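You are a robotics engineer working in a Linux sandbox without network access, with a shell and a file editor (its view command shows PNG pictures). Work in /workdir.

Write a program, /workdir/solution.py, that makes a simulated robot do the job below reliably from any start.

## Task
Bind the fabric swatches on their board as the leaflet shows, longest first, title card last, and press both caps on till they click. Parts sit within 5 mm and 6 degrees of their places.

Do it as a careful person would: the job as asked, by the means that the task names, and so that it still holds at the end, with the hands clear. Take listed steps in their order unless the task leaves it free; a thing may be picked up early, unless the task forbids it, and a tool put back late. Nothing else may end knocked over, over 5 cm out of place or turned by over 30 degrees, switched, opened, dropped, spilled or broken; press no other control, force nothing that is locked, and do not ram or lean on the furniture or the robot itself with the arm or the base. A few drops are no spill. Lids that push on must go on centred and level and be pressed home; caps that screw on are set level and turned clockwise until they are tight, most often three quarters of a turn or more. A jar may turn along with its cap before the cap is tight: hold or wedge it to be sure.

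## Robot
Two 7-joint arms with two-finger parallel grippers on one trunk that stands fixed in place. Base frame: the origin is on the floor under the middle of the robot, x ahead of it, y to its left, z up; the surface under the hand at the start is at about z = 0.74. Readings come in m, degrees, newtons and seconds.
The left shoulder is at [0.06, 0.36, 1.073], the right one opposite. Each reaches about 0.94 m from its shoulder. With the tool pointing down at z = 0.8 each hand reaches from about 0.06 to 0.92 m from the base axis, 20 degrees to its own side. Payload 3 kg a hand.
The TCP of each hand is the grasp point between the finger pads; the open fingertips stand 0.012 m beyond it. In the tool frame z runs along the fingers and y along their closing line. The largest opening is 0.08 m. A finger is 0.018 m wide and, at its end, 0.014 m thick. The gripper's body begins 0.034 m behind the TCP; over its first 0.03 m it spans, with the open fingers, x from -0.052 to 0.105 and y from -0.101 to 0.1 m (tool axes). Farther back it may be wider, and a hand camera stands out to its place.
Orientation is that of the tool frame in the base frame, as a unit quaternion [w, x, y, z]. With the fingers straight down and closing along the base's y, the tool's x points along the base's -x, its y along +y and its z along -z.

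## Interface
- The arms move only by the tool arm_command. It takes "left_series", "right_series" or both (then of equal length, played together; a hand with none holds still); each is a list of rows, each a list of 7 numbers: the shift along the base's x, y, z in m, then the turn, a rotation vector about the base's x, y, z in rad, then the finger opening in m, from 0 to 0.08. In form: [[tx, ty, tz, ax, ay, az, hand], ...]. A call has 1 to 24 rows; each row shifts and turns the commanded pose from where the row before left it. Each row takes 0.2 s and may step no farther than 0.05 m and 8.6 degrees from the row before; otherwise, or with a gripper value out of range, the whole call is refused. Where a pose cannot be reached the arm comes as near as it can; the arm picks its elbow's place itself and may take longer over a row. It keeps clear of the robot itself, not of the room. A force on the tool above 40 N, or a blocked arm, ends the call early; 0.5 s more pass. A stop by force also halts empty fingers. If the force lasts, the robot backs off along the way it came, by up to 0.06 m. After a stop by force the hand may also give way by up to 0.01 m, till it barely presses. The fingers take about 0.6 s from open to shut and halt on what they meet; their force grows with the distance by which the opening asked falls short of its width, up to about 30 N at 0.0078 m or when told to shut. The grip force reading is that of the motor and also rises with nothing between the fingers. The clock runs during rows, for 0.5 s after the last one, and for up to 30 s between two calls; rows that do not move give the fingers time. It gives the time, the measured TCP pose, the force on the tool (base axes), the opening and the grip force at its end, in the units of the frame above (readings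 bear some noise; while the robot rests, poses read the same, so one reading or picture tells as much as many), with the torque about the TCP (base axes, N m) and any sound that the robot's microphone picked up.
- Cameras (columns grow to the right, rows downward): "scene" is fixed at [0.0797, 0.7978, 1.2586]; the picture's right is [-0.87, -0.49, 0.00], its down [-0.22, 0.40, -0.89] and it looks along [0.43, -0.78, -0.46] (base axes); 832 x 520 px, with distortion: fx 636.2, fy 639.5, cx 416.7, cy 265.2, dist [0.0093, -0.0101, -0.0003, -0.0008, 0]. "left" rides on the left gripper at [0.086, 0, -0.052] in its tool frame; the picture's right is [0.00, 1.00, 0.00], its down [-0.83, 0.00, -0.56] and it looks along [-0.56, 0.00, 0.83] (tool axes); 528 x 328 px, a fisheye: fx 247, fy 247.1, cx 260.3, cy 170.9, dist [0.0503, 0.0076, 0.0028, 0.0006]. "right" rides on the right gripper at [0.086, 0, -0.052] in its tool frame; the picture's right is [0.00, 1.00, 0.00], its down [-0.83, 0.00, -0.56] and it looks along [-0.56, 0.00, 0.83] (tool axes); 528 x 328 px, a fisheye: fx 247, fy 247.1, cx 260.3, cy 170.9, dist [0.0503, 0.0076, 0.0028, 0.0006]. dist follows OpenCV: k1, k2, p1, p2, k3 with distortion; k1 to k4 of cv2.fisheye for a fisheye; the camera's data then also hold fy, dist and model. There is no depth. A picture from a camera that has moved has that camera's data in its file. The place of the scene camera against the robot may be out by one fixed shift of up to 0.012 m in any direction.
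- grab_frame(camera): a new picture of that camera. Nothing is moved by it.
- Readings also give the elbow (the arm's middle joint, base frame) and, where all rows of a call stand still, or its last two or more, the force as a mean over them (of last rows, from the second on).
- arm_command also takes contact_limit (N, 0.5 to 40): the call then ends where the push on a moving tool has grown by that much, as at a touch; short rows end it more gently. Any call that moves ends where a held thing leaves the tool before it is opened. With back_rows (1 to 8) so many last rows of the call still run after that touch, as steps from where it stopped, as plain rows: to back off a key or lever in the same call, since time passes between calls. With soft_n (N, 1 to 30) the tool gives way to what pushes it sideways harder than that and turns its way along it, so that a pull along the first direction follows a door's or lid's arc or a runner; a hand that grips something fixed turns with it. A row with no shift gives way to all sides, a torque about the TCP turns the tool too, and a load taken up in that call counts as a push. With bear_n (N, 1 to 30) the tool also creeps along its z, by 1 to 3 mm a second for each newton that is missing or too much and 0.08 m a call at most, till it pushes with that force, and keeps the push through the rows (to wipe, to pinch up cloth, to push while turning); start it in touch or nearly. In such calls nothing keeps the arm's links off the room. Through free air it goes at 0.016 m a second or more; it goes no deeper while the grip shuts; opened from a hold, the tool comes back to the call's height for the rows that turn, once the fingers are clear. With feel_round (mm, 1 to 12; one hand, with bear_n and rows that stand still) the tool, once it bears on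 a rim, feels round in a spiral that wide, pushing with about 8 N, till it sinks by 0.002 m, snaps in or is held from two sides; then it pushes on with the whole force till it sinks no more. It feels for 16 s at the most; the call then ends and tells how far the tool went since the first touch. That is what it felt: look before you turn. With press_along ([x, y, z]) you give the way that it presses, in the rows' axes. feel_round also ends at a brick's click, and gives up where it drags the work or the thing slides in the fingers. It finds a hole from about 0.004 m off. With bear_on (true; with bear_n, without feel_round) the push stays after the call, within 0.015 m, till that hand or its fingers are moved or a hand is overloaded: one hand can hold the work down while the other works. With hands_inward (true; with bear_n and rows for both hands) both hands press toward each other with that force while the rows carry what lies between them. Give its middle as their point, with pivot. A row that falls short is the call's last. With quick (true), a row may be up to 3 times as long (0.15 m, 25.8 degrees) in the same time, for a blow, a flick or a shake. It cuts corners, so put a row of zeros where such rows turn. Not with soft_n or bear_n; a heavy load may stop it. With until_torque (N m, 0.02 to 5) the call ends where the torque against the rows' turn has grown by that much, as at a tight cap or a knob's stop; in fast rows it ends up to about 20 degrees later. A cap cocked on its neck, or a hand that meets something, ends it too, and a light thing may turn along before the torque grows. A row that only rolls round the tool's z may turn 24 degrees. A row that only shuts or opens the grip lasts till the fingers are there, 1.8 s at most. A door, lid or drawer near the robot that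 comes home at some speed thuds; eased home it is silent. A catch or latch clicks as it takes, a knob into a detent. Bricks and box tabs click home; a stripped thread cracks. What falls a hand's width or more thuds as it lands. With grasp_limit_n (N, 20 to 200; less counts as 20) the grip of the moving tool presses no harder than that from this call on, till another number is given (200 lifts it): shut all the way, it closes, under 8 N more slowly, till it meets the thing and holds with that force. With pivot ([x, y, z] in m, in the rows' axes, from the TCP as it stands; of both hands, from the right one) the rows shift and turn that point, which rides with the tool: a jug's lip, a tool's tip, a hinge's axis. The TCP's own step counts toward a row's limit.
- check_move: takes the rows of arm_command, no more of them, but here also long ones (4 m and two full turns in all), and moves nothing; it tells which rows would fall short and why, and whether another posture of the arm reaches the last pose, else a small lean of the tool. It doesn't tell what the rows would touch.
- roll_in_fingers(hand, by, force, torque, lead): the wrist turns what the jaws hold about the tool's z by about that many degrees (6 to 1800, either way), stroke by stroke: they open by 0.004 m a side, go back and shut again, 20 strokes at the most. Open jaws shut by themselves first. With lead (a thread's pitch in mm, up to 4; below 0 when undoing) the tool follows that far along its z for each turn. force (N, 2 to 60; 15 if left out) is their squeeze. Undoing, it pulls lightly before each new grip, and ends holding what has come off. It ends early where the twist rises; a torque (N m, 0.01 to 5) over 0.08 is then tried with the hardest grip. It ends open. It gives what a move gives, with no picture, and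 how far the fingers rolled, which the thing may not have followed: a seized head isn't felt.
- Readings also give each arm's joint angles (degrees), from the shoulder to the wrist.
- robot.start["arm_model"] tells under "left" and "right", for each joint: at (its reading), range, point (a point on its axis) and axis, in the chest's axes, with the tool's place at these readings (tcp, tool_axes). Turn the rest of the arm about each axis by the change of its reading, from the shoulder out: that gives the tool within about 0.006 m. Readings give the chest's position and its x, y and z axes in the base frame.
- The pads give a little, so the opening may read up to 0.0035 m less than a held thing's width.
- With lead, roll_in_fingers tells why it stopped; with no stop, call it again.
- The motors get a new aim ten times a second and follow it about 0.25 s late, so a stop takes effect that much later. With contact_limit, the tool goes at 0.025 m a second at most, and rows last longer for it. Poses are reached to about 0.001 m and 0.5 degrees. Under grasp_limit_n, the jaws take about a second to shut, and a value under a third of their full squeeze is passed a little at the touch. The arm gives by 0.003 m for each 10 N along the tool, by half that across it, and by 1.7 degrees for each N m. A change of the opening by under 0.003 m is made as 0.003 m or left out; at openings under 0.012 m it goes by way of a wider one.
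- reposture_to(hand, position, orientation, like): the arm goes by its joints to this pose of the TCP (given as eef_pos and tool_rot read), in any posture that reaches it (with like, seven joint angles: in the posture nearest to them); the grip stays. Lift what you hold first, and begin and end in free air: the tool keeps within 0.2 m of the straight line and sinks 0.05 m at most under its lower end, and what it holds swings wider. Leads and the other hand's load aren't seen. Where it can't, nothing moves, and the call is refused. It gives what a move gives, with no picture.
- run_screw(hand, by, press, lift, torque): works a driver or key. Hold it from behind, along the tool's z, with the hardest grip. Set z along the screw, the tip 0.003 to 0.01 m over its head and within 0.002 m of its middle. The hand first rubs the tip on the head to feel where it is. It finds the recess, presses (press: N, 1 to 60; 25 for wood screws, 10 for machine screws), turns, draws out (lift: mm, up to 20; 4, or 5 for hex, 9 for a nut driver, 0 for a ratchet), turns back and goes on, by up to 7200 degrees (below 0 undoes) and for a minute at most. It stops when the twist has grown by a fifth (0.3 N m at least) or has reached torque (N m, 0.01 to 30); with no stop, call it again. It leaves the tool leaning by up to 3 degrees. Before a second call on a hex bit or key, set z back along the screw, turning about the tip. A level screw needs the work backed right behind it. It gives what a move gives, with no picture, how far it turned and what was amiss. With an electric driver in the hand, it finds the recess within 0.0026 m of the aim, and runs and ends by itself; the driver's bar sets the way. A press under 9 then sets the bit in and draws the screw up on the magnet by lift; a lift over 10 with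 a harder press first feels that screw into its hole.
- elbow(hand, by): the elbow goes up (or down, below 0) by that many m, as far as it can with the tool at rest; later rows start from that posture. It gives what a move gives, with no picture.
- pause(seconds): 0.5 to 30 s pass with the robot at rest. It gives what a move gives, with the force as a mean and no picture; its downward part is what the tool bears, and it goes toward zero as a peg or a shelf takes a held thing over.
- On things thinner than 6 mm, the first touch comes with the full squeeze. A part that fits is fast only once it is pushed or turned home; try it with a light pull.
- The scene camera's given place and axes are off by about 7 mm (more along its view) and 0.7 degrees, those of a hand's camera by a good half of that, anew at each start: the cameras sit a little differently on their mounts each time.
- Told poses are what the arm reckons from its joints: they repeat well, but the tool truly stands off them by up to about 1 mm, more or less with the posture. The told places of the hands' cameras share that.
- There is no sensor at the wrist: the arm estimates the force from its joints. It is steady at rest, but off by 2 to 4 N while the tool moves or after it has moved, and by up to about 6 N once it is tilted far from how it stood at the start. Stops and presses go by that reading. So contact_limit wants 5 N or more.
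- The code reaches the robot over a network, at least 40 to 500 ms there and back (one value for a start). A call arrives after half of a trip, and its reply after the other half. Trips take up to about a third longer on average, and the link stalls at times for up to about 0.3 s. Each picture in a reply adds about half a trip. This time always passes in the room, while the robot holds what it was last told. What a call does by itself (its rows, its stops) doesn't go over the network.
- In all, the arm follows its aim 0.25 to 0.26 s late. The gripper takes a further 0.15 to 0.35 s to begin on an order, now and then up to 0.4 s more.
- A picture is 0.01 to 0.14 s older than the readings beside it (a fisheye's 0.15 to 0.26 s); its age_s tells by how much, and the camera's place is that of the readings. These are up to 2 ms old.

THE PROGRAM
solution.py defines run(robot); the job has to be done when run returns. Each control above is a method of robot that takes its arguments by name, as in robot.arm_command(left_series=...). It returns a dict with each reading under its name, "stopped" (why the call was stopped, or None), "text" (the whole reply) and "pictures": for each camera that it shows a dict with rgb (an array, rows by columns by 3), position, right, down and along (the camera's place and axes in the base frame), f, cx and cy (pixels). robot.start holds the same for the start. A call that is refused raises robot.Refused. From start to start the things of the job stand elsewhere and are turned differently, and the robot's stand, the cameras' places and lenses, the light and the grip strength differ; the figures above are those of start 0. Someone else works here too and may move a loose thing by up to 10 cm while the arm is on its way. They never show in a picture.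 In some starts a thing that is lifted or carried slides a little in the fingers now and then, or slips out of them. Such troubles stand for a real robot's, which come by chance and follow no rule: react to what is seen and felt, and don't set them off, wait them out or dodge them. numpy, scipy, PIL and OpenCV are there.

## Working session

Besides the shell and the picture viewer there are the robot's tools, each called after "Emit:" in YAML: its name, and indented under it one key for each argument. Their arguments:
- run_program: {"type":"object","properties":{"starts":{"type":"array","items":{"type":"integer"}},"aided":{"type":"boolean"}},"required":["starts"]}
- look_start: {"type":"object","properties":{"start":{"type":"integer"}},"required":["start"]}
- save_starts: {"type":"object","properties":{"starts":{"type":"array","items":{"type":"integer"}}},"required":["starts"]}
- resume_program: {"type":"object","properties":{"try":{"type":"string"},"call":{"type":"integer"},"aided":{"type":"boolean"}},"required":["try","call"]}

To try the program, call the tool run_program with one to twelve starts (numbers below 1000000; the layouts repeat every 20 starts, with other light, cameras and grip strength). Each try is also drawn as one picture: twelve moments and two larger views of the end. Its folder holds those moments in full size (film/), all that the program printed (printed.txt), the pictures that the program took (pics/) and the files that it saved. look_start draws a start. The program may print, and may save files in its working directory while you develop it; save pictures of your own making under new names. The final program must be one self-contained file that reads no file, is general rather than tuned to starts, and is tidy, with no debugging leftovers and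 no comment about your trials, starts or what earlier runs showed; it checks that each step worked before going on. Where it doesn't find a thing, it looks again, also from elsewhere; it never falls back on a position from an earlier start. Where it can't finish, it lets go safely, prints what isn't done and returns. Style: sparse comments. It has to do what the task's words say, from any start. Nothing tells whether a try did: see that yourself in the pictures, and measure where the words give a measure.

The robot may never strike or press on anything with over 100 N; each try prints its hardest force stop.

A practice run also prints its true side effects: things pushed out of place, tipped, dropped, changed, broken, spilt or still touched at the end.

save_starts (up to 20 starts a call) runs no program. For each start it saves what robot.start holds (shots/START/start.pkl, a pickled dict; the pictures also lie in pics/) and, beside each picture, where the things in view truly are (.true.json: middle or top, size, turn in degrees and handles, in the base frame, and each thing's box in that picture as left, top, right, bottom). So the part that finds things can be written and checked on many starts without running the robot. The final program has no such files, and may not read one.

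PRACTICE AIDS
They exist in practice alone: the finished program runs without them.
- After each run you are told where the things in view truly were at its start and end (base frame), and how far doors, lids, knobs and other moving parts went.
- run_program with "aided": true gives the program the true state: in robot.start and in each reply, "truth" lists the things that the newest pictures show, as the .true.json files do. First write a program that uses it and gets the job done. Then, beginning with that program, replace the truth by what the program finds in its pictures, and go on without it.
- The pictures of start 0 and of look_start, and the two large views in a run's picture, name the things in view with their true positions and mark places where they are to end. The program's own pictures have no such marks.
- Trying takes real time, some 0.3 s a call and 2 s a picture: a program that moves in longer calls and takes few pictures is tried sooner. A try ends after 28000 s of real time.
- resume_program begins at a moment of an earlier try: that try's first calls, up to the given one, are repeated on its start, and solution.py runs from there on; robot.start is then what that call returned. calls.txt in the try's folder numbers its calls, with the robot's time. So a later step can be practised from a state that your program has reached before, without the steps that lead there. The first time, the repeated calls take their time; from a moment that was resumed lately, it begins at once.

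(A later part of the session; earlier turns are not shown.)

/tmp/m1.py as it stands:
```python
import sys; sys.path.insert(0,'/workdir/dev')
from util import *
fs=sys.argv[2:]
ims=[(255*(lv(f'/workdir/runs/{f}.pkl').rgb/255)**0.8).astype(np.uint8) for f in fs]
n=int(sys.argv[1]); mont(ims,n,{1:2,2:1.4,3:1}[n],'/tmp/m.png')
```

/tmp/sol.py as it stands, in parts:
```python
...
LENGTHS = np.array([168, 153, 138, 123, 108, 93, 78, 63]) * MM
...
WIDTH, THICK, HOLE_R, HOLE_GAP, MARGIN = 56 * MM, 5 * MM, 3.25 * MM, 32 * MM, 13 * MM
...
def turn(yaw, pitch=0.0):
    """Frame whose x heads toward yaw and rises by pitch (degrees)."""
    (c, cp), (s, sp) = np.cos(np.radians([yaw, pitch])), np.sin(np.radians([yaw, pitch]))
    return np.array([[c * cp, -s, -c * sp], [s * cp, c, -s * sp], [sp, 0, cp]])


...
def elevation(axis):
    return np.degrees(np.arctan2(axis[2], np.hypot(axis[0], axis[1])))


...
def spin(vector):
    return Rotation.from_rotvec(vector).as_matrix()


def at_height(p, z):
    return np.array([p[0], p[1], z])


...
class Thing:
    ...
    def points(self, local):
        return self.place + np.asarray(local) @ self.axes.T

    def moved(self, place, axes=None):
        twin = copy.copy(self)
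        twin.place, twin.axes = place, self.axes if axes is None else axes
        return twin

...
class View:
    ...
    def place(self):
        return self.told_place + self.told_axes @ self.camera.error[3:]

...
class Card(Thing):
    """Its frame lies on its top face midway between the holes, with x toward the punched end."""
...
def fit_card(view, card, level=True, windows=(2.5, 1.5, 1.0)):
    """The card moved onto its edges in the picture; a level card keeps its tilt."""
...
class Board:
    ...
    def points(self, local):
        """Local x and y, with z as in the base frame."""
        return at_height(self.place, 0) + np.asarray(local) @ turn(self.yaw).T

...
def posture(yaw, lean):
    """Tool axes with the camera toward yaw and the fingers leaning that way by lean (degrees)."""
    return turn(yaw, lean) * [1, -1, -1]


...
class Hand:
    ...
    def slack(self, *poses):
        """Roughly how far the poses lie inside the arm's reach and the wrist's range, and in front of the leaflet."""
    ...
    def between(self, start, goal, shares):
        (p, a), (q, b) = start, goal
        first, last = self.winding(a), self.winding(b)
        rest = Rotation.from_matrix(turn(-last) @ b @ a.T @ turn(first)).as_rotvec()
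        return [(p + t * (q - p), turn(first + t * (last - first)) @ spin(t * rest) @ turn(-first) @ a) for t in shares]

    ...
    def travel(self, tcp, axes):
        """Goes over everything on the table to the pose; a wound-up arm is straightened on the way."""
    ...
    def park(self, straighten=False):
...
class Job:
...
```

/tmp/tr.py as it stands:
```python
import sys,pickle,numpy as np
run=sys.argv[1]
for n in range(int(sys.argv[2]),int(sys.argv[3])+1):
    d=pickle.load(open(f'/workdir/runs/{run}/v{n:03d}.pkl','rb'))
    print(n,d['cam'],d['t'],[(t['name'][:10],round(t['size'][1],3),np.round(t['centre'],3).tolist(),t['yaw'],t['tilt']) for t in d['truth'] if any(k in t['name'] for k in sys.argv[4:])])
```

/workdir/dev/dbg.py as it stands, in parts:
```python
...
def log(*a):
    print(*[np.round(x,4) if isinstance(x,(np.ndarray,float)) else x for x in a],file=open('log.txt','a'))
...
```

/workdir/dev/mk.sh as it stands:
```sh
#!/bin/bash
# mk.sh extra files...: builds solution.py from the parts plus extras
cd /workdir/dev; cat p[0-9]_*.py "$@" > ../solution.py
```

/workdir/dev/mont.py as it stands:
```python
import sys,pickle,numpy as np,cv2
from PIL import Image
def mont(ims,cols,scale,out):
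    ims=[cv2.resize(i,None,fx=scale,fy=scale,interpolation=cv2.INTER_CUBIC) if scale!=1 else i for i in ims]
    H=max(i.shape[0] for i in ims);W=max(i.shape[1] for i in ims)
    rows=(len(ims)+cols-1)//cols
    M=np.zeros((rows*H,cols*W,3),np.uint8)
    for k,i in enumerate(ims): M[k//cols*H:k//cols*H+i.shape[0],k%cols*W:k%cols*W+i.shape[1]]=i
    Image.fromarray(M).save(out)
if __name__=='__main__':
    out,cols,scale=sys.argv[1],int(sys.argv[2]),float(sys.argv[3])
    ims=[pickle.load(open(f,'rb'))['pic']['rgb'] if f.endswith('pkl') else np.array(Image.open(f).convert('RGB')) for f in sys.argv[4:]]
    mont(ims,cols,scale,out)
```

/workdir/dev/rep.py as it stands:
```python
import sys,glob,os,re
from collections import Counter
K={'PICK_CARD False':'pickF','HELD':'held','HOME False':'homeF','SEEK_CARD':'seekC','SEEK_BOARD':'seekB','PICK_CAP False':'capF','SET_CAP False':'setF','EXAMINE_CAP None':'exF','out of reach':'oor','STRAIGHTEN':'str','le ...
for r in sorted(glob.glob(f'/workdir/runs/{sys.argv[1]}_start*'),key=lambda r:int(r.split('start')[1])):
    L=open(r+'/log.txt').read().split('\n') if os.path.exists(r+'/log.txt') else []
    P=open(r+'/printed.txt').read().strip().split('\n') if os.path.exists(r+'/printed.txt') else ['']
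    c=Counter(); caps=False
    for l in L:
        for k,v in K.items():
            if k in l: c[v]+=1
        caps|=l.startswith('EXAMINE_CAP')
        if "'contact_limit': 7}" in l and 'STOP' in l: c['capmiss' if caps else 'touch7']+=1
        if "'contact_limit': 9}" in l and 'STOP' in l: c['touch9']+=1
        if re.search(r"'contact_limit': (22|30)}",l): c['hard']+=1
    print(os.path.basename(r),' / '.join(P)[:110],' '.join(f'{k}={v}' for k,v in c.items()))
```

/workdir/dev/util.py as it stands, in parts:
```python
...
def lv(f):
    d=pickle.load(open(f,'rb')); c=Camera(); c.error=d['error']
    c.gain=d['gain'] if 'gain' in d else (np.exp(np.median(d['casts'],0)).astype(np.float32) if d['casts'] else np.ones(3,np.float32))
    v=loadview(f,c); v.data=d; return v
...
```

View /tmp/m.png

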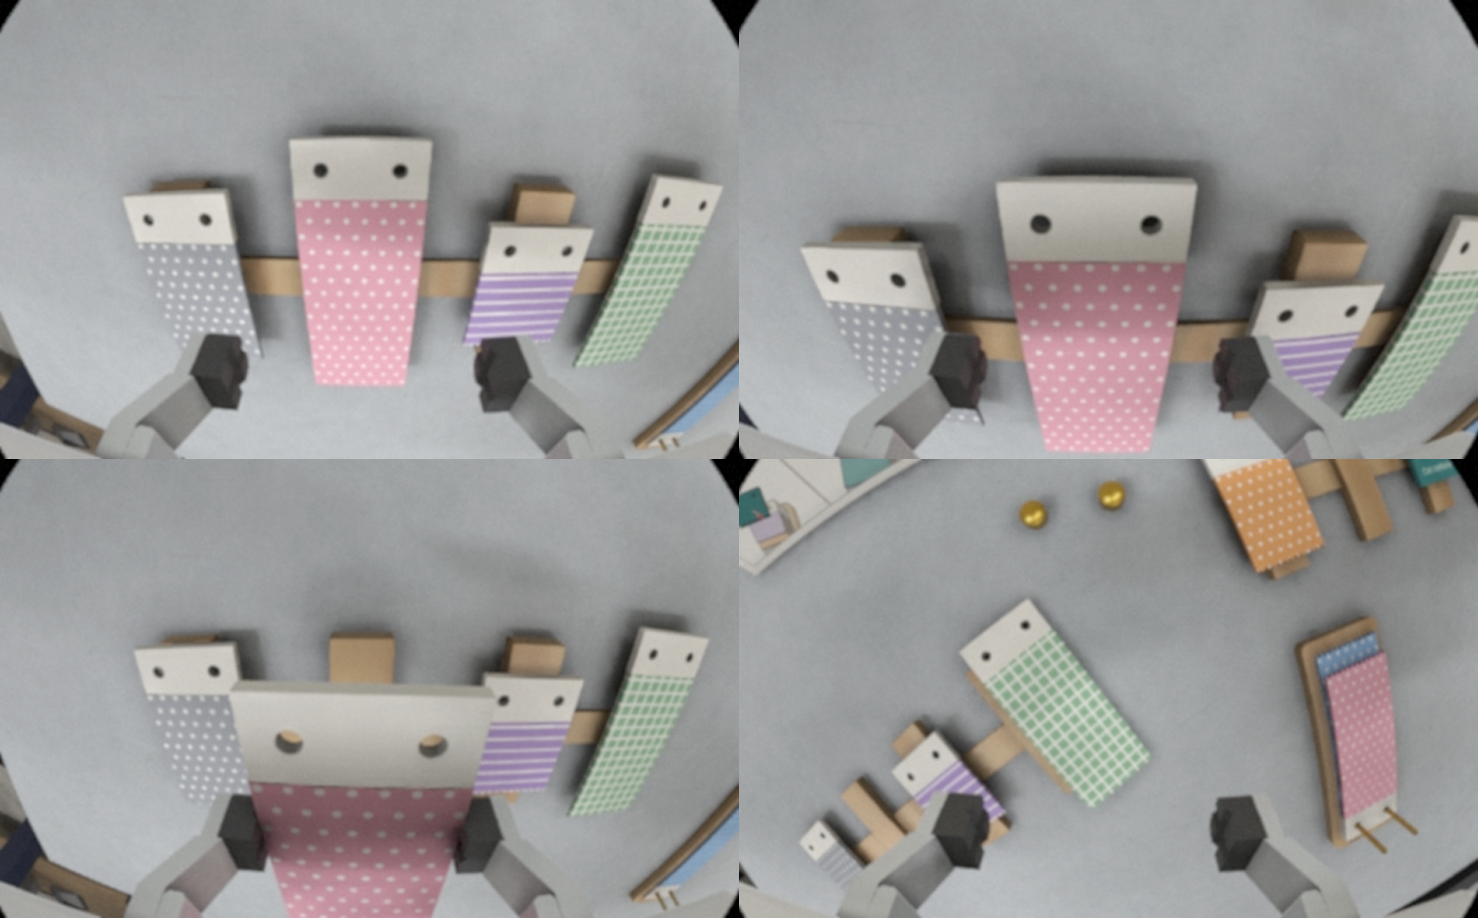

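```bash
cd /workdir && grep -n -E "INJECTED|PLAN_CARD|DRAG|SEEK_CARD|PICK_CARD|STOP|grasp_limit" runs/019_start7/log.txt | cut -c1-200 | sed -n 14,75p
```

```text
156:PICK_CARD True
159:INJECTED DROP
178:SEEK_CARD at [657.6, 125.4, 764.0] yaw -10 pitch 0 roll 0 sup 0.88 | err [-1.6, -1.3, 7.5] true tilt 9
179:PLAN_CARD 2 left pos [-100.0, -0.0, 10.8] lean 41.0 roll 0.0 yaw 0.0 op 0.072 at [657.6, 125.4, 764.0] yaw -10 pitch 0 roll 0 sup 0.88 | err [-1.6, -1.3, 7.5] true tilt 9
185:  play l 4 {'grasp_limit_n': 20} -> [0.5592, 0.1417, 0.7751] hd 170 ln 41 F [1.0, 0.3, -1.4] op 0.0 t 217.2   
194:SEEK_CARD at [657.5, 125.5, 764.1] yaw -10 pitch 6 roll -2 sup 0.99 | err [-1.1, -1.3, 1.5] true tilt 9
195:PICK_CARD False
196:PLAN_CARD 2 None at [657.5, 125.5, 764.1] yaw -10 pitch 6 roll -2 sup 0.99 | err [-1.1, -1.3, 1.5] true tilt 9
199:  play l 11 {'contact_limit': 6} -> [0.6033, 0.1344, 0.7682] hd 20 ln 0 F [0.0, -0.3, -0.7] op 0.0 t 245.7 STOP the force on the tool changed by as much as w  
203:DRAG [0.6275 0.1255 0.7641]
210:SEEK_CARD at [635.4, 123.7, 754.6] yaw -10 pitch 0 roll -12 sup 1.00 | err [-0.8, -0.6, 0.9] true tilt 14
211:PLAN_CARD 2 None at [635.4, 123.7, 754.6] yaw -10 pitch 0 roll -12 sup 1.00 | err [-0.8, -0.6, 0.9] true tilt 14
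214:  play l 11 {'contact_limit': 6} -> [0.5808, 0.1334, 0.7676] hd 120 ln 0 F [1.7, 0.5, 0.0] op 0.0 t 273.7 STOP the force on the tool changed by as much as w  
218:DRAG [0.6077 0.1352 0.7546]
225:SEEK_CARD at [613.5, 132.4, 752.8] yaw -9 pitch 0 roll -9 sup 1.00 | err [-0.8, -0.8, 1.0] true tilt 11
226:PLAN_CARD 2 right pos [-100.0, -1.1, 8.8] lean 4.0 roll 0.0 yaw 0.0 op 0.063 at [613.5, 132.4, 752.8] yaw -9 pitch 0 roll -9 sup 1.00 | err [-0.8, -0.8, 1.0] true tilt 11
241:SEEK_CARD at [614.0, 132.1, 752.7] yaw -9 pitch -1 roll -9 sup 0.99 | err [-0.4, -1.2, 2.1] true tilt 11
242:PICK_CARD False
243:PLAN_CARD 2 right pos [-100.1, -0.9, 7.7] lean 4.0 roll 0.0 yaw -0.0 op 0.072 at [614.0, 132.1, 752.7] yaw -9 pitch -1 roll -9 sup 0.99 | err [-0.4, -1.2, 2.1] true tilt 11
258:SEEK_CARD at [613.8, 131.7, 750.0] yaw -9 pitch 0 roll 0 sup 0.93 | err [-0.5, -1.6, -1.5] true tilt 11
259:PICK_CARD False
260:PLAN_CARD 2 right pos [-100.0, -0.0, 3.7] lean 4.0 roll 0.0 yaw -0.0 op 0.072 at [613.8, 131.7, 750.0] yaw -9 pitch 0 roll 0 sup 0.93 | err [-0.5, -1.6, -1.5] true tilt 11
264:PICK_CARD False
265:PLAN_CARD 2 left pos [-100.0, -1.0, 8.9] lean -4.0 roll -0.0 yaw -0.0 op 0.062 at [613.9, 133.8, 751.8] yaw -9 pitch 0 roll -9 sup 1.00 | err [-0.4, 0.3, 0.1] true tilt 11
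271:  play l 7 {'contact_limit': 9} -> [0.5157, 0.1496, 0.7687] hd -10 ln -4 F [0.4, 0.4, 0.4] op 0.0615 t 384.9 STOP the force on the tool changed by as much as w  
279:SEEK_CARD at [614.4, 131.8, 752.9] yaw -9 pitch 0 roll -9 sup 0.98 | err [-0.9, -1.5, 1.4] true tilt 11
280:PICK_CARD False
281:PLAN_CARD 2 left pos [-100.0, -1.0, 8.4] lean 4.0 roll 0.0 yaw 0.0 op 0.063 at [614.4, 131.8, 752.9] yaw -9 pitch 0 roll -9 sup 0.98 | err [-0.9, -1.5, 1.4] true tilt 11
294:SEEK_CARD at [614.5, 131.5, 752.2] yaw -9 pitch -0 roll -9 sup 0.99 | err [-0.8, -1.9, 1.0] true tilt 11
295:PICK_CARD False
296:PLAN_CARD 2 left pos [-100.0, -1.0, 8.3] lean 4.0 roll 0.0 yaw 0.0 op 0.063 at [614.5, 131.5, 752.2] yaw -9 pitch -0 roll -9 sup 0.99 | err [-0.8, -1.9, 1.0] true tilt 11
301:  play l 7 {'contact_limit': 9} -> [0.5158, 0.1487, 0.7655] hd -10 ln 5 F [-0.2, -0.6, 0.1] op 0.0615 t 423.0 STOP the force on the tool changed by as much as w  
309:SEEK_CARD at [614.5, 131.8, 752.2] yaw -9 pitch 0 roll -8 sup 1.00 | err [-0.8, -1.5, 0.5] true tilt 11
310:PICK_CARD False
311:PLAN_CARD 2 right pos [-100.0, -1.0, 8.7] lean -4.0 roll -0.0 yaw -0.0 op 0.063 at [614.5, 131.8, 752.2] yaw -9 pitch 0 roll -8 sup 1.00 | err [-0.8, -1.5, 0.5] true tilt 11
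326:SEEK_CARD at [614.4, 131.5, 749.7] yaw -9 pitch 0 roll 0 sup 0.91 | err [-1.0, -1.8, -1.8] true tilt 11
327:PICK_CARD False
328:PLAN_CARD 2 right pos [-100.0, -0.0, 4.0] lean -4.0 roll 0.0 yaw 0.0 op 0.072 at [614.4, 131.5, 749.7] yaw -9 pitch 0 roll 0 sup 0.91 | err [-1.0, -1.8, -1.8] true tilt 11
334:  play r 7 {'contact_limit': 9} -> [0.5161, 0.1473, 0.7748] hd -9 ln -4 F [-1.0, 1.0, 2.3] op 0.0723 t 479.1 STOP the force on the tool changed by as much as w  
343:SEEK_CARD at [614.5, 131.9, 753.0] yaw -9 pitch 0 roll -10 sup 0.99 | err [-0.8, -1.6, 1.1] true tilt 11
344:PICK_CARD False
345:PLAN_CARD 2 right pos [-99.9, -1.2, 9.0] lean 4.0 roll 0.0 yaw -0.0 op 0.062 at [614.5, 131.9, 753.0] yaw -9 pitch 0 roll -10 sup 0.99 | err [-0.8, -1.6, 1.1] true tilt 11
351:  play r 7 {'contact_limit': 9} -> [0.5152, 0.1509, 0.7662] hd -9 ln 5 F [-1.1, 0.6, 2.4] op 0.0615 t 511.6 STOP the force on the tool changed by as much as w  
360:SEEK_CARD at [614.5, 131.6, 749.9] yaw -9 pitch 0 roll 0 sup 0.92 | err [-0.8, -1.6, -1.6] true tilt 11
361:PICK_CARD False
362:PLAN_CARD 2 right pos [-100.0, -0.0, 3.8] lean 4.0 roll 0.0 yaw -0.0 op 0.072 at [614.5, 131.6, 749.9] yaw -9 pitch 0 roll 0 sup 0.92 | err [-0.8, -1.6, -1.6] true tilt 11
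368:  play r 7 {'contact_limit': 9} -> [0.5161, 0.1486, 0.7736] hd -8 ln 4 F [-0.1, -0.2, 2.8] op 0.0714 t 543.4 STOP the force on the tool changed by as much as w  
377:SEEK_CARD at [614.7, 131.8, 752.1] yaw -9 pitch 0 roll -8 sup 0.97 | err [-0.6, -1.6, 0.5] true tilt 11
378:PICK_CARD False
379:PLAN_CARD 2 right pos [-100.0, -1.1, 9.1] lean -4.0 roll -0.0 yaw -0.0 op 0.067 at [614.7, 131.8, 752.1] yaw -9 pitch 0 roll -8 sup 0.97 | err [-0.6, -1.6, 0.5] true tilt 11
385:  play r 7 {'contact_limit': 9} -> [0.5171, 0.1488, 0.7691] hd -9 ln -4 F [0.7, 0.8, 1.8] op 0.0666 t 573.7 STOP the force on the tool changed by as much as w  
394:SEEK_CARD at [614.6, 131.8, 752.1] yaw -9 pitch -1 roll -9 sup 1.00 | err [-0.8, -1.7, 1.2] true tilt 11
395:PICK_CARD False
396:PLAN_CARD 2 left pos [-100.1, -0.9, 8.1] lean 4.0 roll -0.0 yaw -0.0 op 0.067 at [614.6, 131.8, 752.1] yaw -9 pitch -1 roll -9 sup 1.00 | err [-0.8, -1.7, 1.2] true tilt 11
401:  play l 7 {'contact_limit': 9} -> [0.5167, 0.149, 0.7653] hd -9 ln 4 F [0.3, 0.4, 0.6] op 0.0675 t 599.7 STOP the force on the tool changed by as much as w  
409:SEEK_CARD at [614.6, 131.8, 752.5] yaw -9 pitch 0 roll -9 sup 1.00 | err [-0.7, -1.7, 0.9] true tilt 11
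410:PICK_CARD False
411:PLAN_CARD 2 right pos [-100.0, -1.1, 8.9] lean 4.0 roll 0.0 yaw 0.0 op 0.063 at [614.6, 131.8, 752.5] yaw -9 pitch 0 roll -9 sup 1.00 | err [-0.7, -1.7, 0.9] true tilt 11
426:SEEK_CARD at [614.8, 131.7, 750.4] yaw -9 pitch 0 roll 0 sup 0.89 | err [-0.5, -1.7, -1.1] true tilt 11
427:PICK_CARD False
428:PLAN_CARD 2 left pos [-100.0, -0.0, 3.3] lean 4.0 roll 0.0 yaw -0.0 op 0.067 at [614.8, 131.7, 750.4] yaw -9 pitch 0 roll 0 sup 0.89 | err [-0.5, -1.7, -1.1] true tilt 11
433:  play l 7 {'contact_limit': 9} -> [0.5166, 0.1461, 0.7735] hd -8 ln 4 F [-0.3, 1.8, 0.0] op 0.0675 t 649.3 STOP the force on the tool changed by as much as w  
```

```bash
cd /workdir && for r in 013 014 015 016 017; do python dev/rep.py $r | cut -c1-170; done
```

```text
013_start1  held=9
014_start0 Not done: a card would not go over the posts; 3 cards and 0 caps are on. 
014_start2 Not done: a cap would not go on its post; 8 cards and 0 caps are on. seekB=12
014_start3 Not done: card 4 was not found again; 3 cards and 0 caps are on. homeF=1
014_start4 Not done: card 1 was not found again; 0 cards and 0 caps are on. slip=1
015_start0 Done: all cards are bound and both caps clicked. seekB=1
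015_start2 Done: all cards are bound and both caps clicked. 
015_start3 Done: all cards are bound and both caps clicked. 
015_start4 Done: all cards are bound and both caps clicked. seekC=11 pickF=10 slip=1
015_start5 Done: all cards are bound and both caps clicked. seekB=1
015_start6 Done: all cards are bound and both caps clicked. seekB=4
015_start7 Done: all cards are bound and both caps clicked. seekB=6
015_start8 Done: all cards are bound and both caps clicked. 
016_start1 Not done: a cap is out of reach; 8 cards and 1 caps are on. seekB=9 slip=1 setF=1
016_start9 Not done: a cap is out of reach; 8 cards and 0 caps are on. oor=2
016_start10 Done: all cards are bound and both caps clicked. slip=2 seekC=2 oor=2 seekB=1
016_start11 Done: all cards are bound and both caps clicked. slip=1 seekC=1
016_start12 Not done: card 3 could not be put on the posts; 2 cards and 0 caps are on. seekC=12 pickF=12
016_start13 Done: all cards are bound and both caps clicked. 40N=1
016_start14 Done: all cards are bound and both caps clicked. 
016_start15 Not done: card 3 is out of reach; 2 cards and 0 caps are on. seekC=2 pickF=1 slip=1
016_start16 Not done: a cap would not go on its post; 8 cards and 0 caps are on. seekB=12
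016_start17 Done: all cards are bound and both caps clicked. 
016_start18 Done: all cards are bound and both caps clicked. 
016_start19 Done: all cards are bound and both caps clicked. 
017_start1 Done: all cards are bound and both caps are on. slip=1
017_start9 Done: all cards are bound and both caps are on. seekB=1 oor=6 str=5 capmiss=1
017_start12 Done: all cards are bound and both caps are on. slip=1 seekC=3 seekB=13 held=2 put=2 oor=10 capF=5 str=5 capmiss=1
017_start15 Done: all cards are bound and both caps are on. seekB=2 homeF=1 capmiss=1
017_start16 Done: all cards are bound and both caps are on. 
017_start19 Done: all cards are bound and both caps are on. put=1 seekB=1 seekC=1 touch7=1 pickF=2
```

```bash
cd /workdir && sed -n 156,262p runs/019_start7/log.txt | grep -E "look|play" | cut -c1-150 | head -70
```

```text
  look v040.pkl
  play l 5  -> [0.6242, 0.0965, 0.84] hd -6 ln 12 F [-1.0, 0.8, -2.2] op 0.0684 t 184.1   
  look v041.pkl
  play l 5  -> [0.6443, 0.0697, 0.8302] hd -6 ln 12 F [-0.5, 0.7, -0.8] op 0.0684 t 186.1   
  look v042.pkl
  play l 7  -> [0.6264, 0.0718, 0.8297] hd -6 ln 12 F [-0.9, -0.5, -2.4] op 0.0684 t 188.4   
  look v043.pkl
  play l 6  -> [0.5982, 0.1064, 0.89] hd -14 ln 20 F [0.6, -0.2, -2.4] op 0.0684 t 190.6   
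  look v044.pkl
  play l 5  -> [0.5856, 0.141, 0.835] hd -11 ln 12 F [-1.2, -1.1, -1.5] op 0.0684 t 193.0   
  look v045.pkl
  play l 33  -> [0.5577, 0.1409, 0.8297] hd 170 ln 41 F [0.3, 1.5, -0.7] op 0.0723 t 207.4   
  look v046.pkl
  play l 2 {'contact_limit': 9} -> [0.559, 0.1426, 0.803] hd 171 ln 41 F [-0.1, 0.0, 0.6] op 0.0723 t 209.8   
  look v047.pkl
  play l 7 {'contact_limit': 9} -> [0.5591, 0.1421, 0.7748] hd 170 ln 41 F [0.9, 0.6, -0.4] op 0.0723 t 213.1   
  play l 4 {'grasp_limit_n': 20} -> [0.5592, 0.1417, 0.7751] hd 170 ln 41 F [1.0, 0.3, -1.4] op 0.0 t 217.2   
  play l 4  -> [0.5592, 0.1417, 0.7751] hd 170 ln 41 F [1.0, 0.3, -1.3] op 0.0717 t 219.2   
  play l 3  -> [0.5587, 0.1417, 0.8401] hd 170 ln 41 F [1.0, 2.4, 0.2] op 0.0717 t 220.5   
  play l 32  -> [0.5955, 0.1396, 0.8897] hd -12 ln 20 F [-0.7, -0.2, -2.7] op 0.0717 t 228.2   
  look v048.pkl
  play l 5  -> [0.5848, 0.139, 0.8349] hd -12 ln 12 F [-1.3, -0.4, -1.6] op 0.0717 t 230.7   
  look v049.pkl
  play l 9  -> [0.6029, 0.1347, 0.8404] hd 20 ln 0 F [0.1, -0.9, -1.3] op 0.0117 t 239.7   
  play l 3 {'contact_limit': 9} -> [0.6025, 0.1354, 0.7833] hd 20 ln 0 F [0.5, 0.8, 0.4] op 0.0 t 242.8   
  play l 11 {'contact_limit': 6} -> [0.6033, 0.1344, 0.7682] hd 20 ln 0 F [0.0, -0.3, -0.7] op 0.0 t 245.7 STOP the force on the tool changed by as mu
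  play l 8 {'bear_n': 6} -> [0.5757, 0.1343, 0.7675] hd 20 ln 0 F [3.3, 2.1, 5.5] op 0.0 t 247.9   
  play l 4  -> [0.5733, 0.1347, 0.8363] hd 20 ln 0 F [0.5, -1.1, -2.6] op 0.0 t 249.4   
  play l 4  -> [0.5732, 0.1347, 0.8363] hd 20 ln 0 F [0.3, -1.2, -2.5] op 0.0696 t 251.5   
  play l 10  -> [0.57, 0.1382, 0.8901] hd -13 ln 12 F [0.5, -1.8, -1.9] op 0.0696 t 254.2   
  look v050.pkl
  play l 5  -> [0.5641, 0.1382, 0.8342] hd -12 ln 12 F [-0.9, -1.1, -1.4] op 0.0696 t 256.6   
  look v051.pkl
  play l 23  -> [0.58, 0.1345, 0.8403] hd 120 ln 0 F [0.4, -0.2, -0.3] op 0.0 t 268.0   
  play l 3 {'contact_limit': 9} -> [0.5802, 0.1339, 0.781] hd 120 ln 0 F [1.1, 0.3, -0.7] op 0.0 t 271.2   
  play l 11 {'contact_limit': 6} -> [0.5808, 0.1334, 0.7676] hd 120 ln 0 F [1.7, 0.5, 0.0] op 0.0 t 273.7 STOP the force on the tool changed by as muc
  play l 8 {'bear_n': 6} -> [0.5536, 0.1441, 0.7664] hd 120 ln -0 F [3.5, -0.6, 5.3] op 0.0 t 275.9   
  play l 4  -> [0.5517, 0.1447, 0.8366] hd 120 ln 0 F [0.0, -1.3, -1.0] op 0.0 t 277.4   
  play l 4  -> [0.5525, 0.1451, 0.8363] hd 120 ln 0 F [0.3, -1.3, -1.1] op 0.0705 t 279.5   
  play l 24  -> [0.5503, 0.1465, 0.8909] hd -12 ln 12 F [1.1, -0.4, -1.0] op 0.0705 t 284.9   
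  look v052.pkl
  play l 5  -> [0.5433, 0.1478, 0.8348] hd -13 ln 12 F [-1.9, -0.5, -1.3] op 0.0705 t 287.4   
  look v053.pkl
  play l 15  -> [0.5798, 0.44, 0.9196] hd 35 ln 5 F [0.0, 0.6, -1.8] op 0.0705 t 296.7   
  play r 21  -> [0.5145, 0.1489, 0.8292] hd -9 ln 4 F [0.0, -0.3, 0.9] op 0.063 t 301.7   
  look v054.pkl
  play r 3 {'contact_limit': 9} -> [0.5157, 0.1501, 0.7899] hd -10 ln 5 F [-0.7, 0.4, 0.2] op 0.063 t 304.7   
  look v055.pkl
  play r 7 {'contact_limit': 9} -> [0.5158, 0.1508, 0.7656] hd -9 ln 5 F [-0.9, -0.1, 7.0] op 0.0633 t 307.9   
  play r 4  -> [0.5149, 0.1502, 0.8365] hd -9 ln 4 F [0.0, -0.2, -0.1] op 0.063 t 309.4   
  play r 23  -> [0.58, -0.4401, 0.9197] hd -35 ln 5 F [-2.0, -0.5, -0.6] op 0.063 t 314.6   
  play l 11  -> [0.5561, 0.1448, 0.8901] hd -12 ln 12 F [0.9, 0.7, -2.0] op 0.0705 t 317.5   
  look v056.pkl
  play l 5  -> [0.5427, 0.1477, 0.835] hd -13 ln 12 F [-0.5, -0.2, -0.5] op 0.0705 t 319.8   
  look v057.pkl
  play l 15  -> [0.5795, 0.4404, 0.9199] hd 35 ln 5 F [0.2, -0.9, -1.3] op 0.0705 t 327.6   
  play r 21  -> [0.5153, 0.1489, 0.8306] hd -10 ln 3 F [-0.3, 0.3, 0.7] op 0.072 t 332.6   
  look v058.pkl
  play r 3 {'contact_limit': 9} -> [0.5149, 0.1497, 0.7894] hd -9 ln 5 F [-1.1, -0.6, 1.1] op 0.072 t 335.6   
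  look v059.pkl
  play r 7 {'contact_limit': 9} -> [0.5157, 0.151, 0.7658] hd -10 ln 5 F [0.4, -0.8, 6.8] op 0.0723 t 338.9   
  play r 4  -> [0.5157, 0.15, 0.8373] hd -9 ln 5 F [0.0, -0.7, -0.3] op 0.072 t 340.3   
  play r 23  -> [0.5806, -0.4404, 0.9198] hd -35 ln 5 F [-1.4, 0.3, -0.2] op 0.072 t 345.6   
  play l 11  -> [0.5566, 0.1443, 0.8895] hd -13 ln 12 F [-0.1, -0.6, -1.0] op 0.0705 t 348.5   
  look v060.pkl
  play l 5  -> [0.5428, 0.1468, 0.8346] hd -12 ln 12 F [0.0, 0.5, -0.8] op 0.0705 t 350.8   
  look v061.pkl
  play l 15  -> [0.5803, 0.4402, 0.9202] hd 35 ln 5 F [-0.3, -1.2, -1.1] op 0.0705 t 360.4   
  play r 21  -> [0.5155, 0.1471, 0.8307] hd -9 ln 4 F [-0.4, -1.0, 0.0] op 0.072 t 365.3   
```

```bash
cd /workdir && python /tmp/m1.py 2 019_start7/v040 019_start7/v044 019_start7/v050 019_start7/v052; python /tmp/tr.py 019_start7 36 52 board rest | cut -c1-260
```

```text
36 left 163.3 [('swatch boa', 0.195, [0.626, 0.071, 0.771], -94.0, 0), ('card rest', 0.11, [0.634, 0.308, 0.745], -103.0, 0), ('card rest', 0.11, [0.663, -0.218, 0.745], -80.0, 0)]
37 left 168.8 [('swatch boa', 0.195, [0.626, 0.071, 0.771], -94.0, 0), ('card rest', 0.11, [0.634, 0.308, 0.745], -103.0, 0), ('card rest', 0.11, [0.663, -0.218, 0.745], -80.0, 0)]
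38 left 171.7 [('swatch boa', 0.195, [0.626, 0.071, 0.771], -94.0, 0), ('card rest', 0.11, [0.634, 0.308, 0.745], -103.0, 0), ('card rest', 0.11, [0.663, -0.218, 0.745], -80.0, 0)]
39 left 174.9 [('swatch boa', 0.195, [0.626, 0.071, 0.771], -94.0, 0), ('card rest', 0.11, [0.634, 0.308, 0.745], -103.0, 0), ('card rest', 0.11, [0.663, -0.218, 0.745], -80.0, 0)]
40 left 182.2 [('swatch boa', 0.195, [0.626, 0.071, 0.771], -94.0, 0), ('card rest', 0.11, [0.634, 0.308, 0.745], -103.0, 0), ('card rest', 0.11, [0.663, -0.218, 0.745], -80.0, 0)]
41 left 184.1 [('swatch boa', 0.195, [0.626, 0.071, 0.771], -94.0, 0), ('card rest', 0.11, [0.634, 0.308, 0.745], -103.0, 0), ('card rest', 0.11, [0.663, -0.218, 0.745], -80.0, 0)]
42 left 186.1 [('swatch boa', 0.195, [0.626, 0.071, 0.771], -94.0, 0), ('card rest', 0.11, [0.634, 0.308, 0.745], -103.0, 0), ('card rest', 0.11, [0.663, -0.218, 0.745], -80.0, 0)]
43 left 188.4 [('swatch boa', 0.195, [0.626, 0.071, 0.771], -94.0, 0), ('card rest', 0.11, [0.634, 0.308, 0.745], -103.0, 0), ('card rest', 0.11, [0.663, -0.218, 0.745], -80.0, 0)]
44 left 190.6 [('swatch boa', 0.195, [0.626, 0.071, 0.771], -94.0, 0), ('card rest', 0.11, [0.634, 0.308, 0.745], -103.0, 0), ('card rest', 0.11, [0.663, -0.218, 0.745], -80.0, 0)]
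45 left 193.0 [('swatch boa', 0.195, [0.626, 0.071, 0.771], -94.0, 0), ('card rest', 0.11, [0.634, 0.308, 0.745], -103.0, 0), ('card rest', 0.11, [0.663, -0.218, 0.745], -80.0, 0)]
46 left 207.4 [('swatch boa', 0.195, [0.626, 0.071, 0.771], -94.0, 0), ('card rest', 0.11, [0.634, 0.308, 0.745], -103.0, 0), ('card rest', 0.11, [0.663, -0.218, 0.745], -80.0, 0)]
47 left 209.8 [('swatch boa', 0.195, [0.626, 0.071, 0.771], -94.0, 0), ('card rest', 0.11, [0.634, 0.308, 0.745], -103.0, 0), ('card rest', 0.11, [0.663, -0.218, 0.745], -80.0, 0)]
48 left 228.2 [('swatch boa', 0.195, [0.626, 0.071, 0.771], -94.0, 0), ('card rest', 0.11, [0.634, 0.308, 0.745], -103.0, 0), ('card rest', 0.11, [0.663, -0.218, 0.745], -80.0, 0)]
49 left 230.7 [('swatch boa', 0.195, [0.626, 0.071, 0.771], -94.0, 0), ('card rest', 0.11, [0.634, 0.308, 0.745], -103.0, 0), ('card rest', 0.11, [0.663, -0.218, 0.745], -80.0, 0)]
50 left 254.2 [('swatch boa', 0.195, [0.606, 0.069, 0.771], -93.0, 0), ('card rest', 0.11, [0.634, 0.308, 0.745], -103.0, 0), ('card rest', 0.11, [0.663, -0.218, 0.745], -80.0, 0)]
51 left 256.6 [('swatch boa', 0.195, [0.606, 0.069, 0.771], -93.0, 0), ('card rest', 0.11, [0.634, 0.308, 0.745], -103.0, 0), ('card rest', 0.11, [0.663, -0.218, 0.745], -80.0, 0)]
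52 left 284.9 [('swatch boa', 0.195, [0.587, 0.077, 0.771], -93.0, 0), ('card rest', 0.11, [0.634, 0.31, 0.745], -104.0, 0), ('card rest', 0.11, [0.663, -0.218, 0.745], -80.0, 0)]
```

View /tmp/m.png

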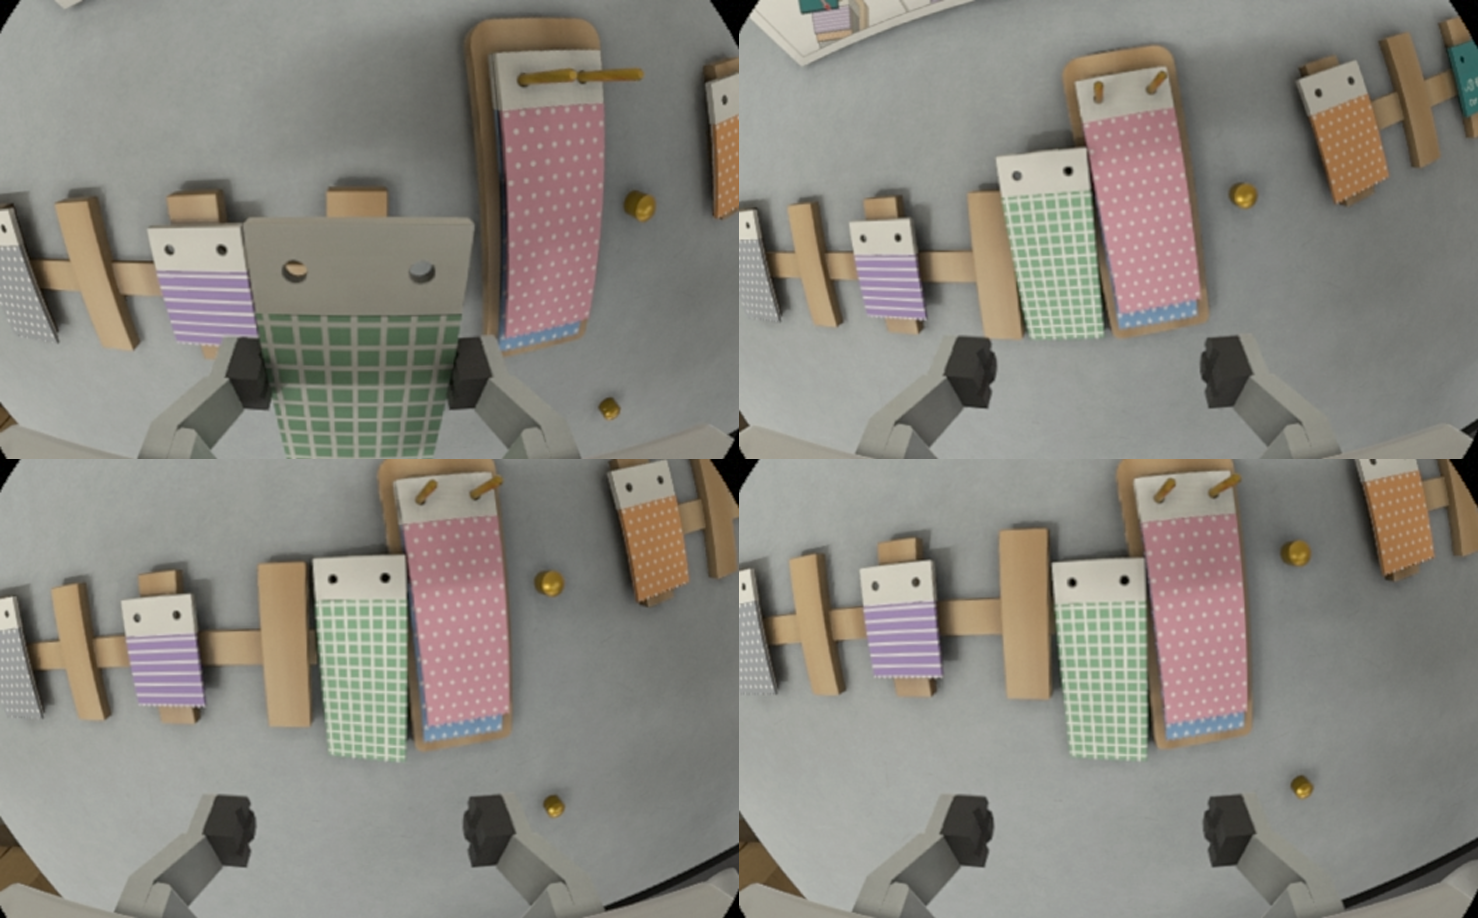

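```bash
cd /workdir && cat > /tmp/t5.py <<'E'
import sys; sys.path.insert(0,'/workdir/dev')
from util import *
import re
# level against free fits, at views that follow PLAN_CARD or precede SEEK_CARD
for r in sorted(glob.glob('/workdir/runs/01[89]_start*')):
    L=open(r+'/log.txt').read().split('\n'); last=None; idx=0; seen=set()
    for l in L:
        if l.startswith('  look'): last=l.split()[1]
        m=re.match(r'PLAN_CARD (\d)',l)
        if m: idx=int(m[1])
        m=re.match(r'SEEK_CARD at \[(.*?)\] yaw (\S+) pitch (\S+) roll (\S+)',l)
        if m:
            v=lv(r+'/'+last); T=[t for t in v.truth if t['name'] in('fabric swatch','title card') and abs(t['size'][1]-LENGTHS[idx])<.003]
            if not T: continue
            t=T[0]; key=(idx,tuple(t['centre']))
            if key in seen: continue
            seen.add(key)
            c=Card(np.array(eval(m[1]))/1000,turn(float(m[2])),LENGTHS[idx],idx==7)
            if np.linalg.norm(c.points([MARGIN-c.length/2,0,0])-t['centre'])>0.03: continue
            lev=fit_card(v,c)
            gs=[c.moved(c.place,c.axes@spin(np.radians([ro,p,0]))) for ro,p in ((0, 0), (0, 12), (0, -12), (0, 26), (0, -26), (16, 0), (-16, 0), (16, 16), (-16, 16))]
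            fr=max((fit_card(v,g,False,(3.5,2,1)) for g in gs),key=lambda c:c.support)
            e=lambda c:np.round((c.points([MARGIN-c.length/2,0,-THICK/2])-t['centre'])*1000,1).tolist()
            print(r[-11:],last[:4],idx,'true',t['tilt'],'| lev %.2f z %.1f'%(lev.support,lev.place[2]*1000),'| free %.2f tilt %.1f (p %.0f r %.0f)'%(fr.support,fr.tilt,elevation(fr.axes[:,0]),elevation(fr.axes[:,1])),e(fr),'g %.2f'%(fr.grain*1000))
E
python /tmp/t5.py
```

```text
/018_start5 v034 2 true 0 | lev 1.00 z 756.6 | free 1.00 tilt 1.1 (p -1 r -0) [0.1, 0.6, 1.7] g 0.62
/018_start5 v047 3 true 0 | lev 1.00 z 772.1 | free 1.00 tilt 1.2 (p -1 r -0) [0.4, 0.2, 1.3] g 0.56
/018_start5 v062 4 true 0 | lev 0.93 z 776.8 | free 0.95 tilt 1.9 (p -1 r 1) [-0.3, 0.3, 1.0] g 0.55
/018_start5 v077 5 true 0 | lev 1.00 z 782.3 | free 1.00 tilt 0.7 (p -1 r 0) [0.7, 0.5, 1.0] g 0.52
/018_start5 v101 6 true 17 | lev 0.73 z 806.5 | free 0.99 tilt 16.8 (p 17 r 0) [0.0, 0.9, 0.2] g 0.42
/019_start0 v021 0 true 6 | lev 0.93 z 756.0 | free 0.99 tilt 5.1 (p -2 r 5) [-1.1, -1.8, 0.1] g 0.61
/019_start0 v037 2 true 18 | lev 0.69 z 744.5 | free 0.86 tilt 15.5 (p -1 r 15) [0.9, -0.3, -0.0] g 0.62
/019_start0 v039 2 true 17 | lev 0.72 z 745.4 | free 0.88 tilt 15.8 (p -1 r 16) [0.9, -1.2, 1.2] g 0.62
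/019_start0 v041 2 true 14 | lev 0.69 z 748.4 | free 0.91 tilt 13.0 (p -2 r 13) [0.5, -0.7, 0.8] g 0.62
/019_start0 v049 2 true 13 | lev 0.72 z 748.3 | free 0.89 tilt 10.6 (p -2 r 10) [1.1, -1.1, -0.2] g 0.63
/019_start0 v053 2 true 12 | lev 0.77 z 749.5 | free 0.91 tilt 11.1 (p -1 r 11) [0.9, -1.4, 0.5] g 0.63
/019_start0 v057 2 true 12 | lev 0.71 z 748.7 | free 0.91 tilt 10.6 (p -1 r 10) [0.7, -0.5, 0.8] g 0.62
/019_start0 v065 2 true 0 | lev 0.89 z 745.8 | free 0.94 tilt 1.5 (p -1 r 0) [0.8, -0.8, 1.7] g 0.65
019_start12 v021 0 true 13 | lev 0.85 z 753.6 | free 1.00 tilt 11.3 (p 2 r -11) [0.2, -0.6, 0.4] g 0.62
019_start12 v034 1 true 0 | lev 0.91 z 761.6 | free 0.94 tilt 1.2 (p -1 r 1) [0.3, -0.1, 1.8] g 0.60
019_start12 v050 2 true 0 | lev 0.92 z 768.1 | free 0.97 tilt 2.9 (p -3 r -0) [0.6, -0.2, 3.0] g 0.58
019_start12 v079 5 true 0 | lev 0.99 z 756.4 | free 1.00 tilt 1.0 (p -1 r -1) [0.3, 0.1, 1.2] g 0.63
019_start12 v101 7 true 170 | lev 0.88 z 749.2 | free 1.00 tilt 11.8 (p -12 r -0) [0.0, 0.2, -0.1] g 0.62
019_start12 v106 7 true 180 | lev 1.00 z 745.3 | free 0.99 tilt 3.2 (p -3 r -2) [0.8, 0.2, 1.5] g 0.64
/019_start2 v020 0 true 0 | lev 1.00 z 755.6 | free 1.00 tilt 1.6 (p -2 r -0) [0.9, 0.1, 1.5] g 0.63
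/019_start2 v032 1 true 0 | lev 1.00 z 755.9 | free 1.00 tilt 0.9 (p -0 r -1) [1.1, 1.2, 0.6] g 0.55
/019_start2 v045 2 true 13 | lev 0.71 z 747.9 | free 0.99 tilt 14.3 (p -0 r 14) [0.6, 0.5, 0.9] g 0.57
/019_start2 v047 2 true 0 | lev 1.00 z 744.9 | free 1.00 tilt 1.1 (p -1 r 1) [1.1, 1.1, 1.0] g 0.59
/019_start2 v076 5 true 0 | lev 0.98 z 782.0 | free 0.99 tilt 0.9 (p -1 r -0) [0.3, 0.7, 0.9] g 0.47
/019_start7 v023 0 true 0 | lev 1.00 z 757.1 | free 1.00 tilt 1.1 (p -1 r -1) [-0.5, -1.5, 1.5] g 0.62
/019_start7 v045 2 true 9 | lev 0.88 z 763.9 | free 1.00 tilt 7.3 (p 7 r -1) [-0.9, -1.1, 0.8] g 0.59
/019_start7 v051 2 true 14 | lev 0.81 z 750.3 | free 1.00 tilt 11.5 (p 1 r -11) [-0.8, -0.7, 0.3] g 0.62
/019_start7 v053 2 true 11 | lev 0.88 z 750.3 | free 1.00 tilt 9.9 (p 0 r -10) [-0.8, -0.9, 1.4] g 0.63
/019_start7 v066 2 true 11 | lev 0.90 z 750.8 | free 0.98 tilt 9.4 (p 0 r -9) [-0.9, -1.6, 1.3] g 0.63
/019_start7 v110 2 true 0 | lev 0.99 z 744.9 | free 0.99 tilt 2.4 (p -2 r 0) [-1.4, -1.2, 2.0] g 0.67
```

```bash
cd /workdir && python /tmp/tr.py 019_start12 94 112 title | cut -c1-200; python /tmp/m1.py 2 019_start12/v097 019_start12/v101 019_start12/v106 019_start12/v112
```

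```text
94 left 509.5 [('title card', 0.063, [0.724, -0.217, 0.753], -90.0, 0)]
95 left 515.0 [('title card', 0.063, [0.724, -0.217, 0.753], -90.0, 0)]
96 right 525.4 [('title card', 0.063, [0.724, -0.217, 0.753], -90.0, 0)]
97 right 528.8 [('title card', 0.063, [0.724, -0.217, 0.753], -90.0, 0)]
98 right 536.1 [('title card', 0.063, [0.725, -0.217, 0.835], -90.0, 1)]
99 right 539.0 [('title card', 0.063, [0.689, -0.19, 0.751], 171.0, 170)]
100 right 542.9 [('title card', 0.063, [0.689, -0.19, 0.751], 171.0, 170)]
101 right 545.7 [('title card', 0.063, [0.689, -0.19, 0.751], 171.0, 170)]
102 right 557.6 [('title card', 0.063, [0.689, -0.19, 0.751], 171.0, 170)]
103 right 560.7 [('title card', 0.063, [0.689, -0.19, 0.751], 171.0, 170)]
104 right 568.3 [('title card', 0.063, [0.689, -0.189, 0.828], 172.0, 169)]
105 right 589.8 [('title card', 0.063, [0.582, -0.137, 0.742], -99.0, 180)]
106 right 592.1 [('title card', 0.063, [0.582, -0.137, 0.742], -99.0, 180)]
107 left 603.2 [('title card', 0.063, [0.582, -0.137, 0.742], -99.0, 180)]
108 left 606.7 [('title card', 0.063, [0.582, -0.137, 0.742], -99.0, 180)]
109 left 614.0 [('title card', 0.063, [0.582, -0.135, 0.83], -99.0, 180)]
110 left 617.3 [('title card', 0.063, [0.719, 0.053, 0.825], -94.0, 180)]
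111 left 624.4 [('title card', 0.063, [0.688, 0.056, 0.807], -94.0, 179)]
112 left 626.5 [('title card', 0.063, [0.687, 0.055, 0.791], -94.0, 179)]
```

View /tmp/m.png

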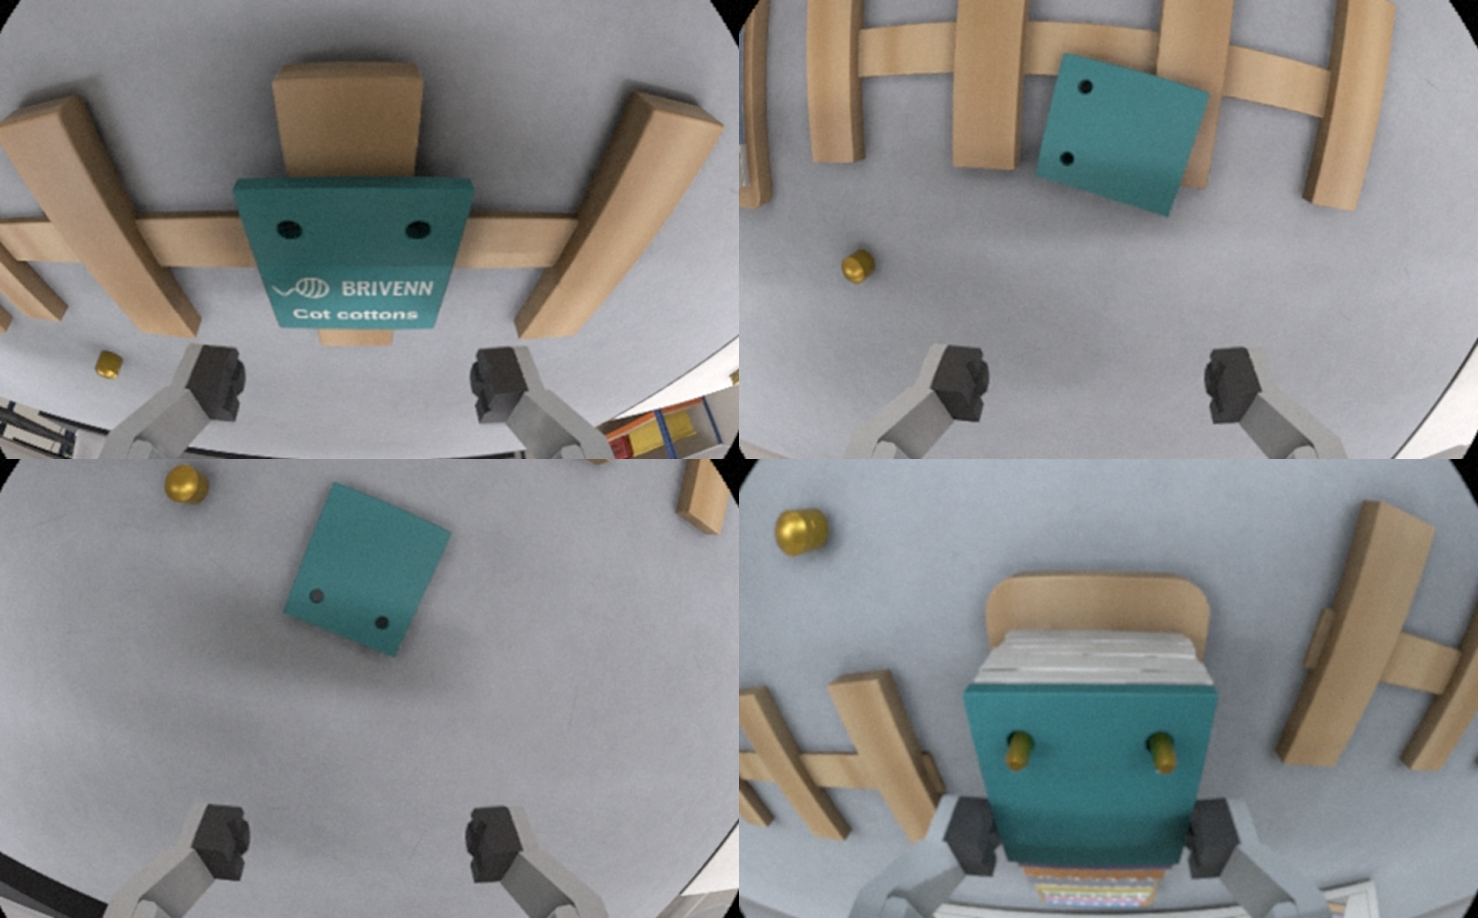

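```bash
cd /workdir && mkdir -p keep/v3 && cp dev/p[0-9]_*.py keep/v3/ && cat > dev/x_reach.py <<'E'


def run(robot):
    import pickle
    job=Job(robot); out=[]
    for hand in job.hands[::-1]: hand.park()
    hand=job.hands[0]
    for x in (0.45,0.57,0.69):
      for y in (0.38,0.18,0.0):
        hand.travel([0.55,y,0.9],posture(90,0))
        for yaw in range(-30,271,30):
            axes=posture(yaw,-56); tcp=np.array([x,y,0.81])
            mid=(at_height(tcp,0.9),posture(yaw,0))
            rows=[]
            P=hand.between(hand.pose,mid,np.linspace(0,1,7))+hand.between(mid,(tcp,axes),np.linspace(0,1,5))[1:]
            rows=[[*(q - p), *Rotation.from_matrix(b @ a.T).as_rotvec(), 0.08] for (p, a), (q, b) in zip(P, P[1:])]
            r=robot.check_move(left_series=np.array(rows).tolist())
            out.append((x,y,yaw,hand.slack((tcp,axes)),hand.slack(mid),r['text']))
    pickle.dump(out,open('reach.pkl','wb')); print({k:v for k,v in r.items() if k!='pictures'})
E
dev/mk.sh x_reach.py
```

```text
(no output)
```

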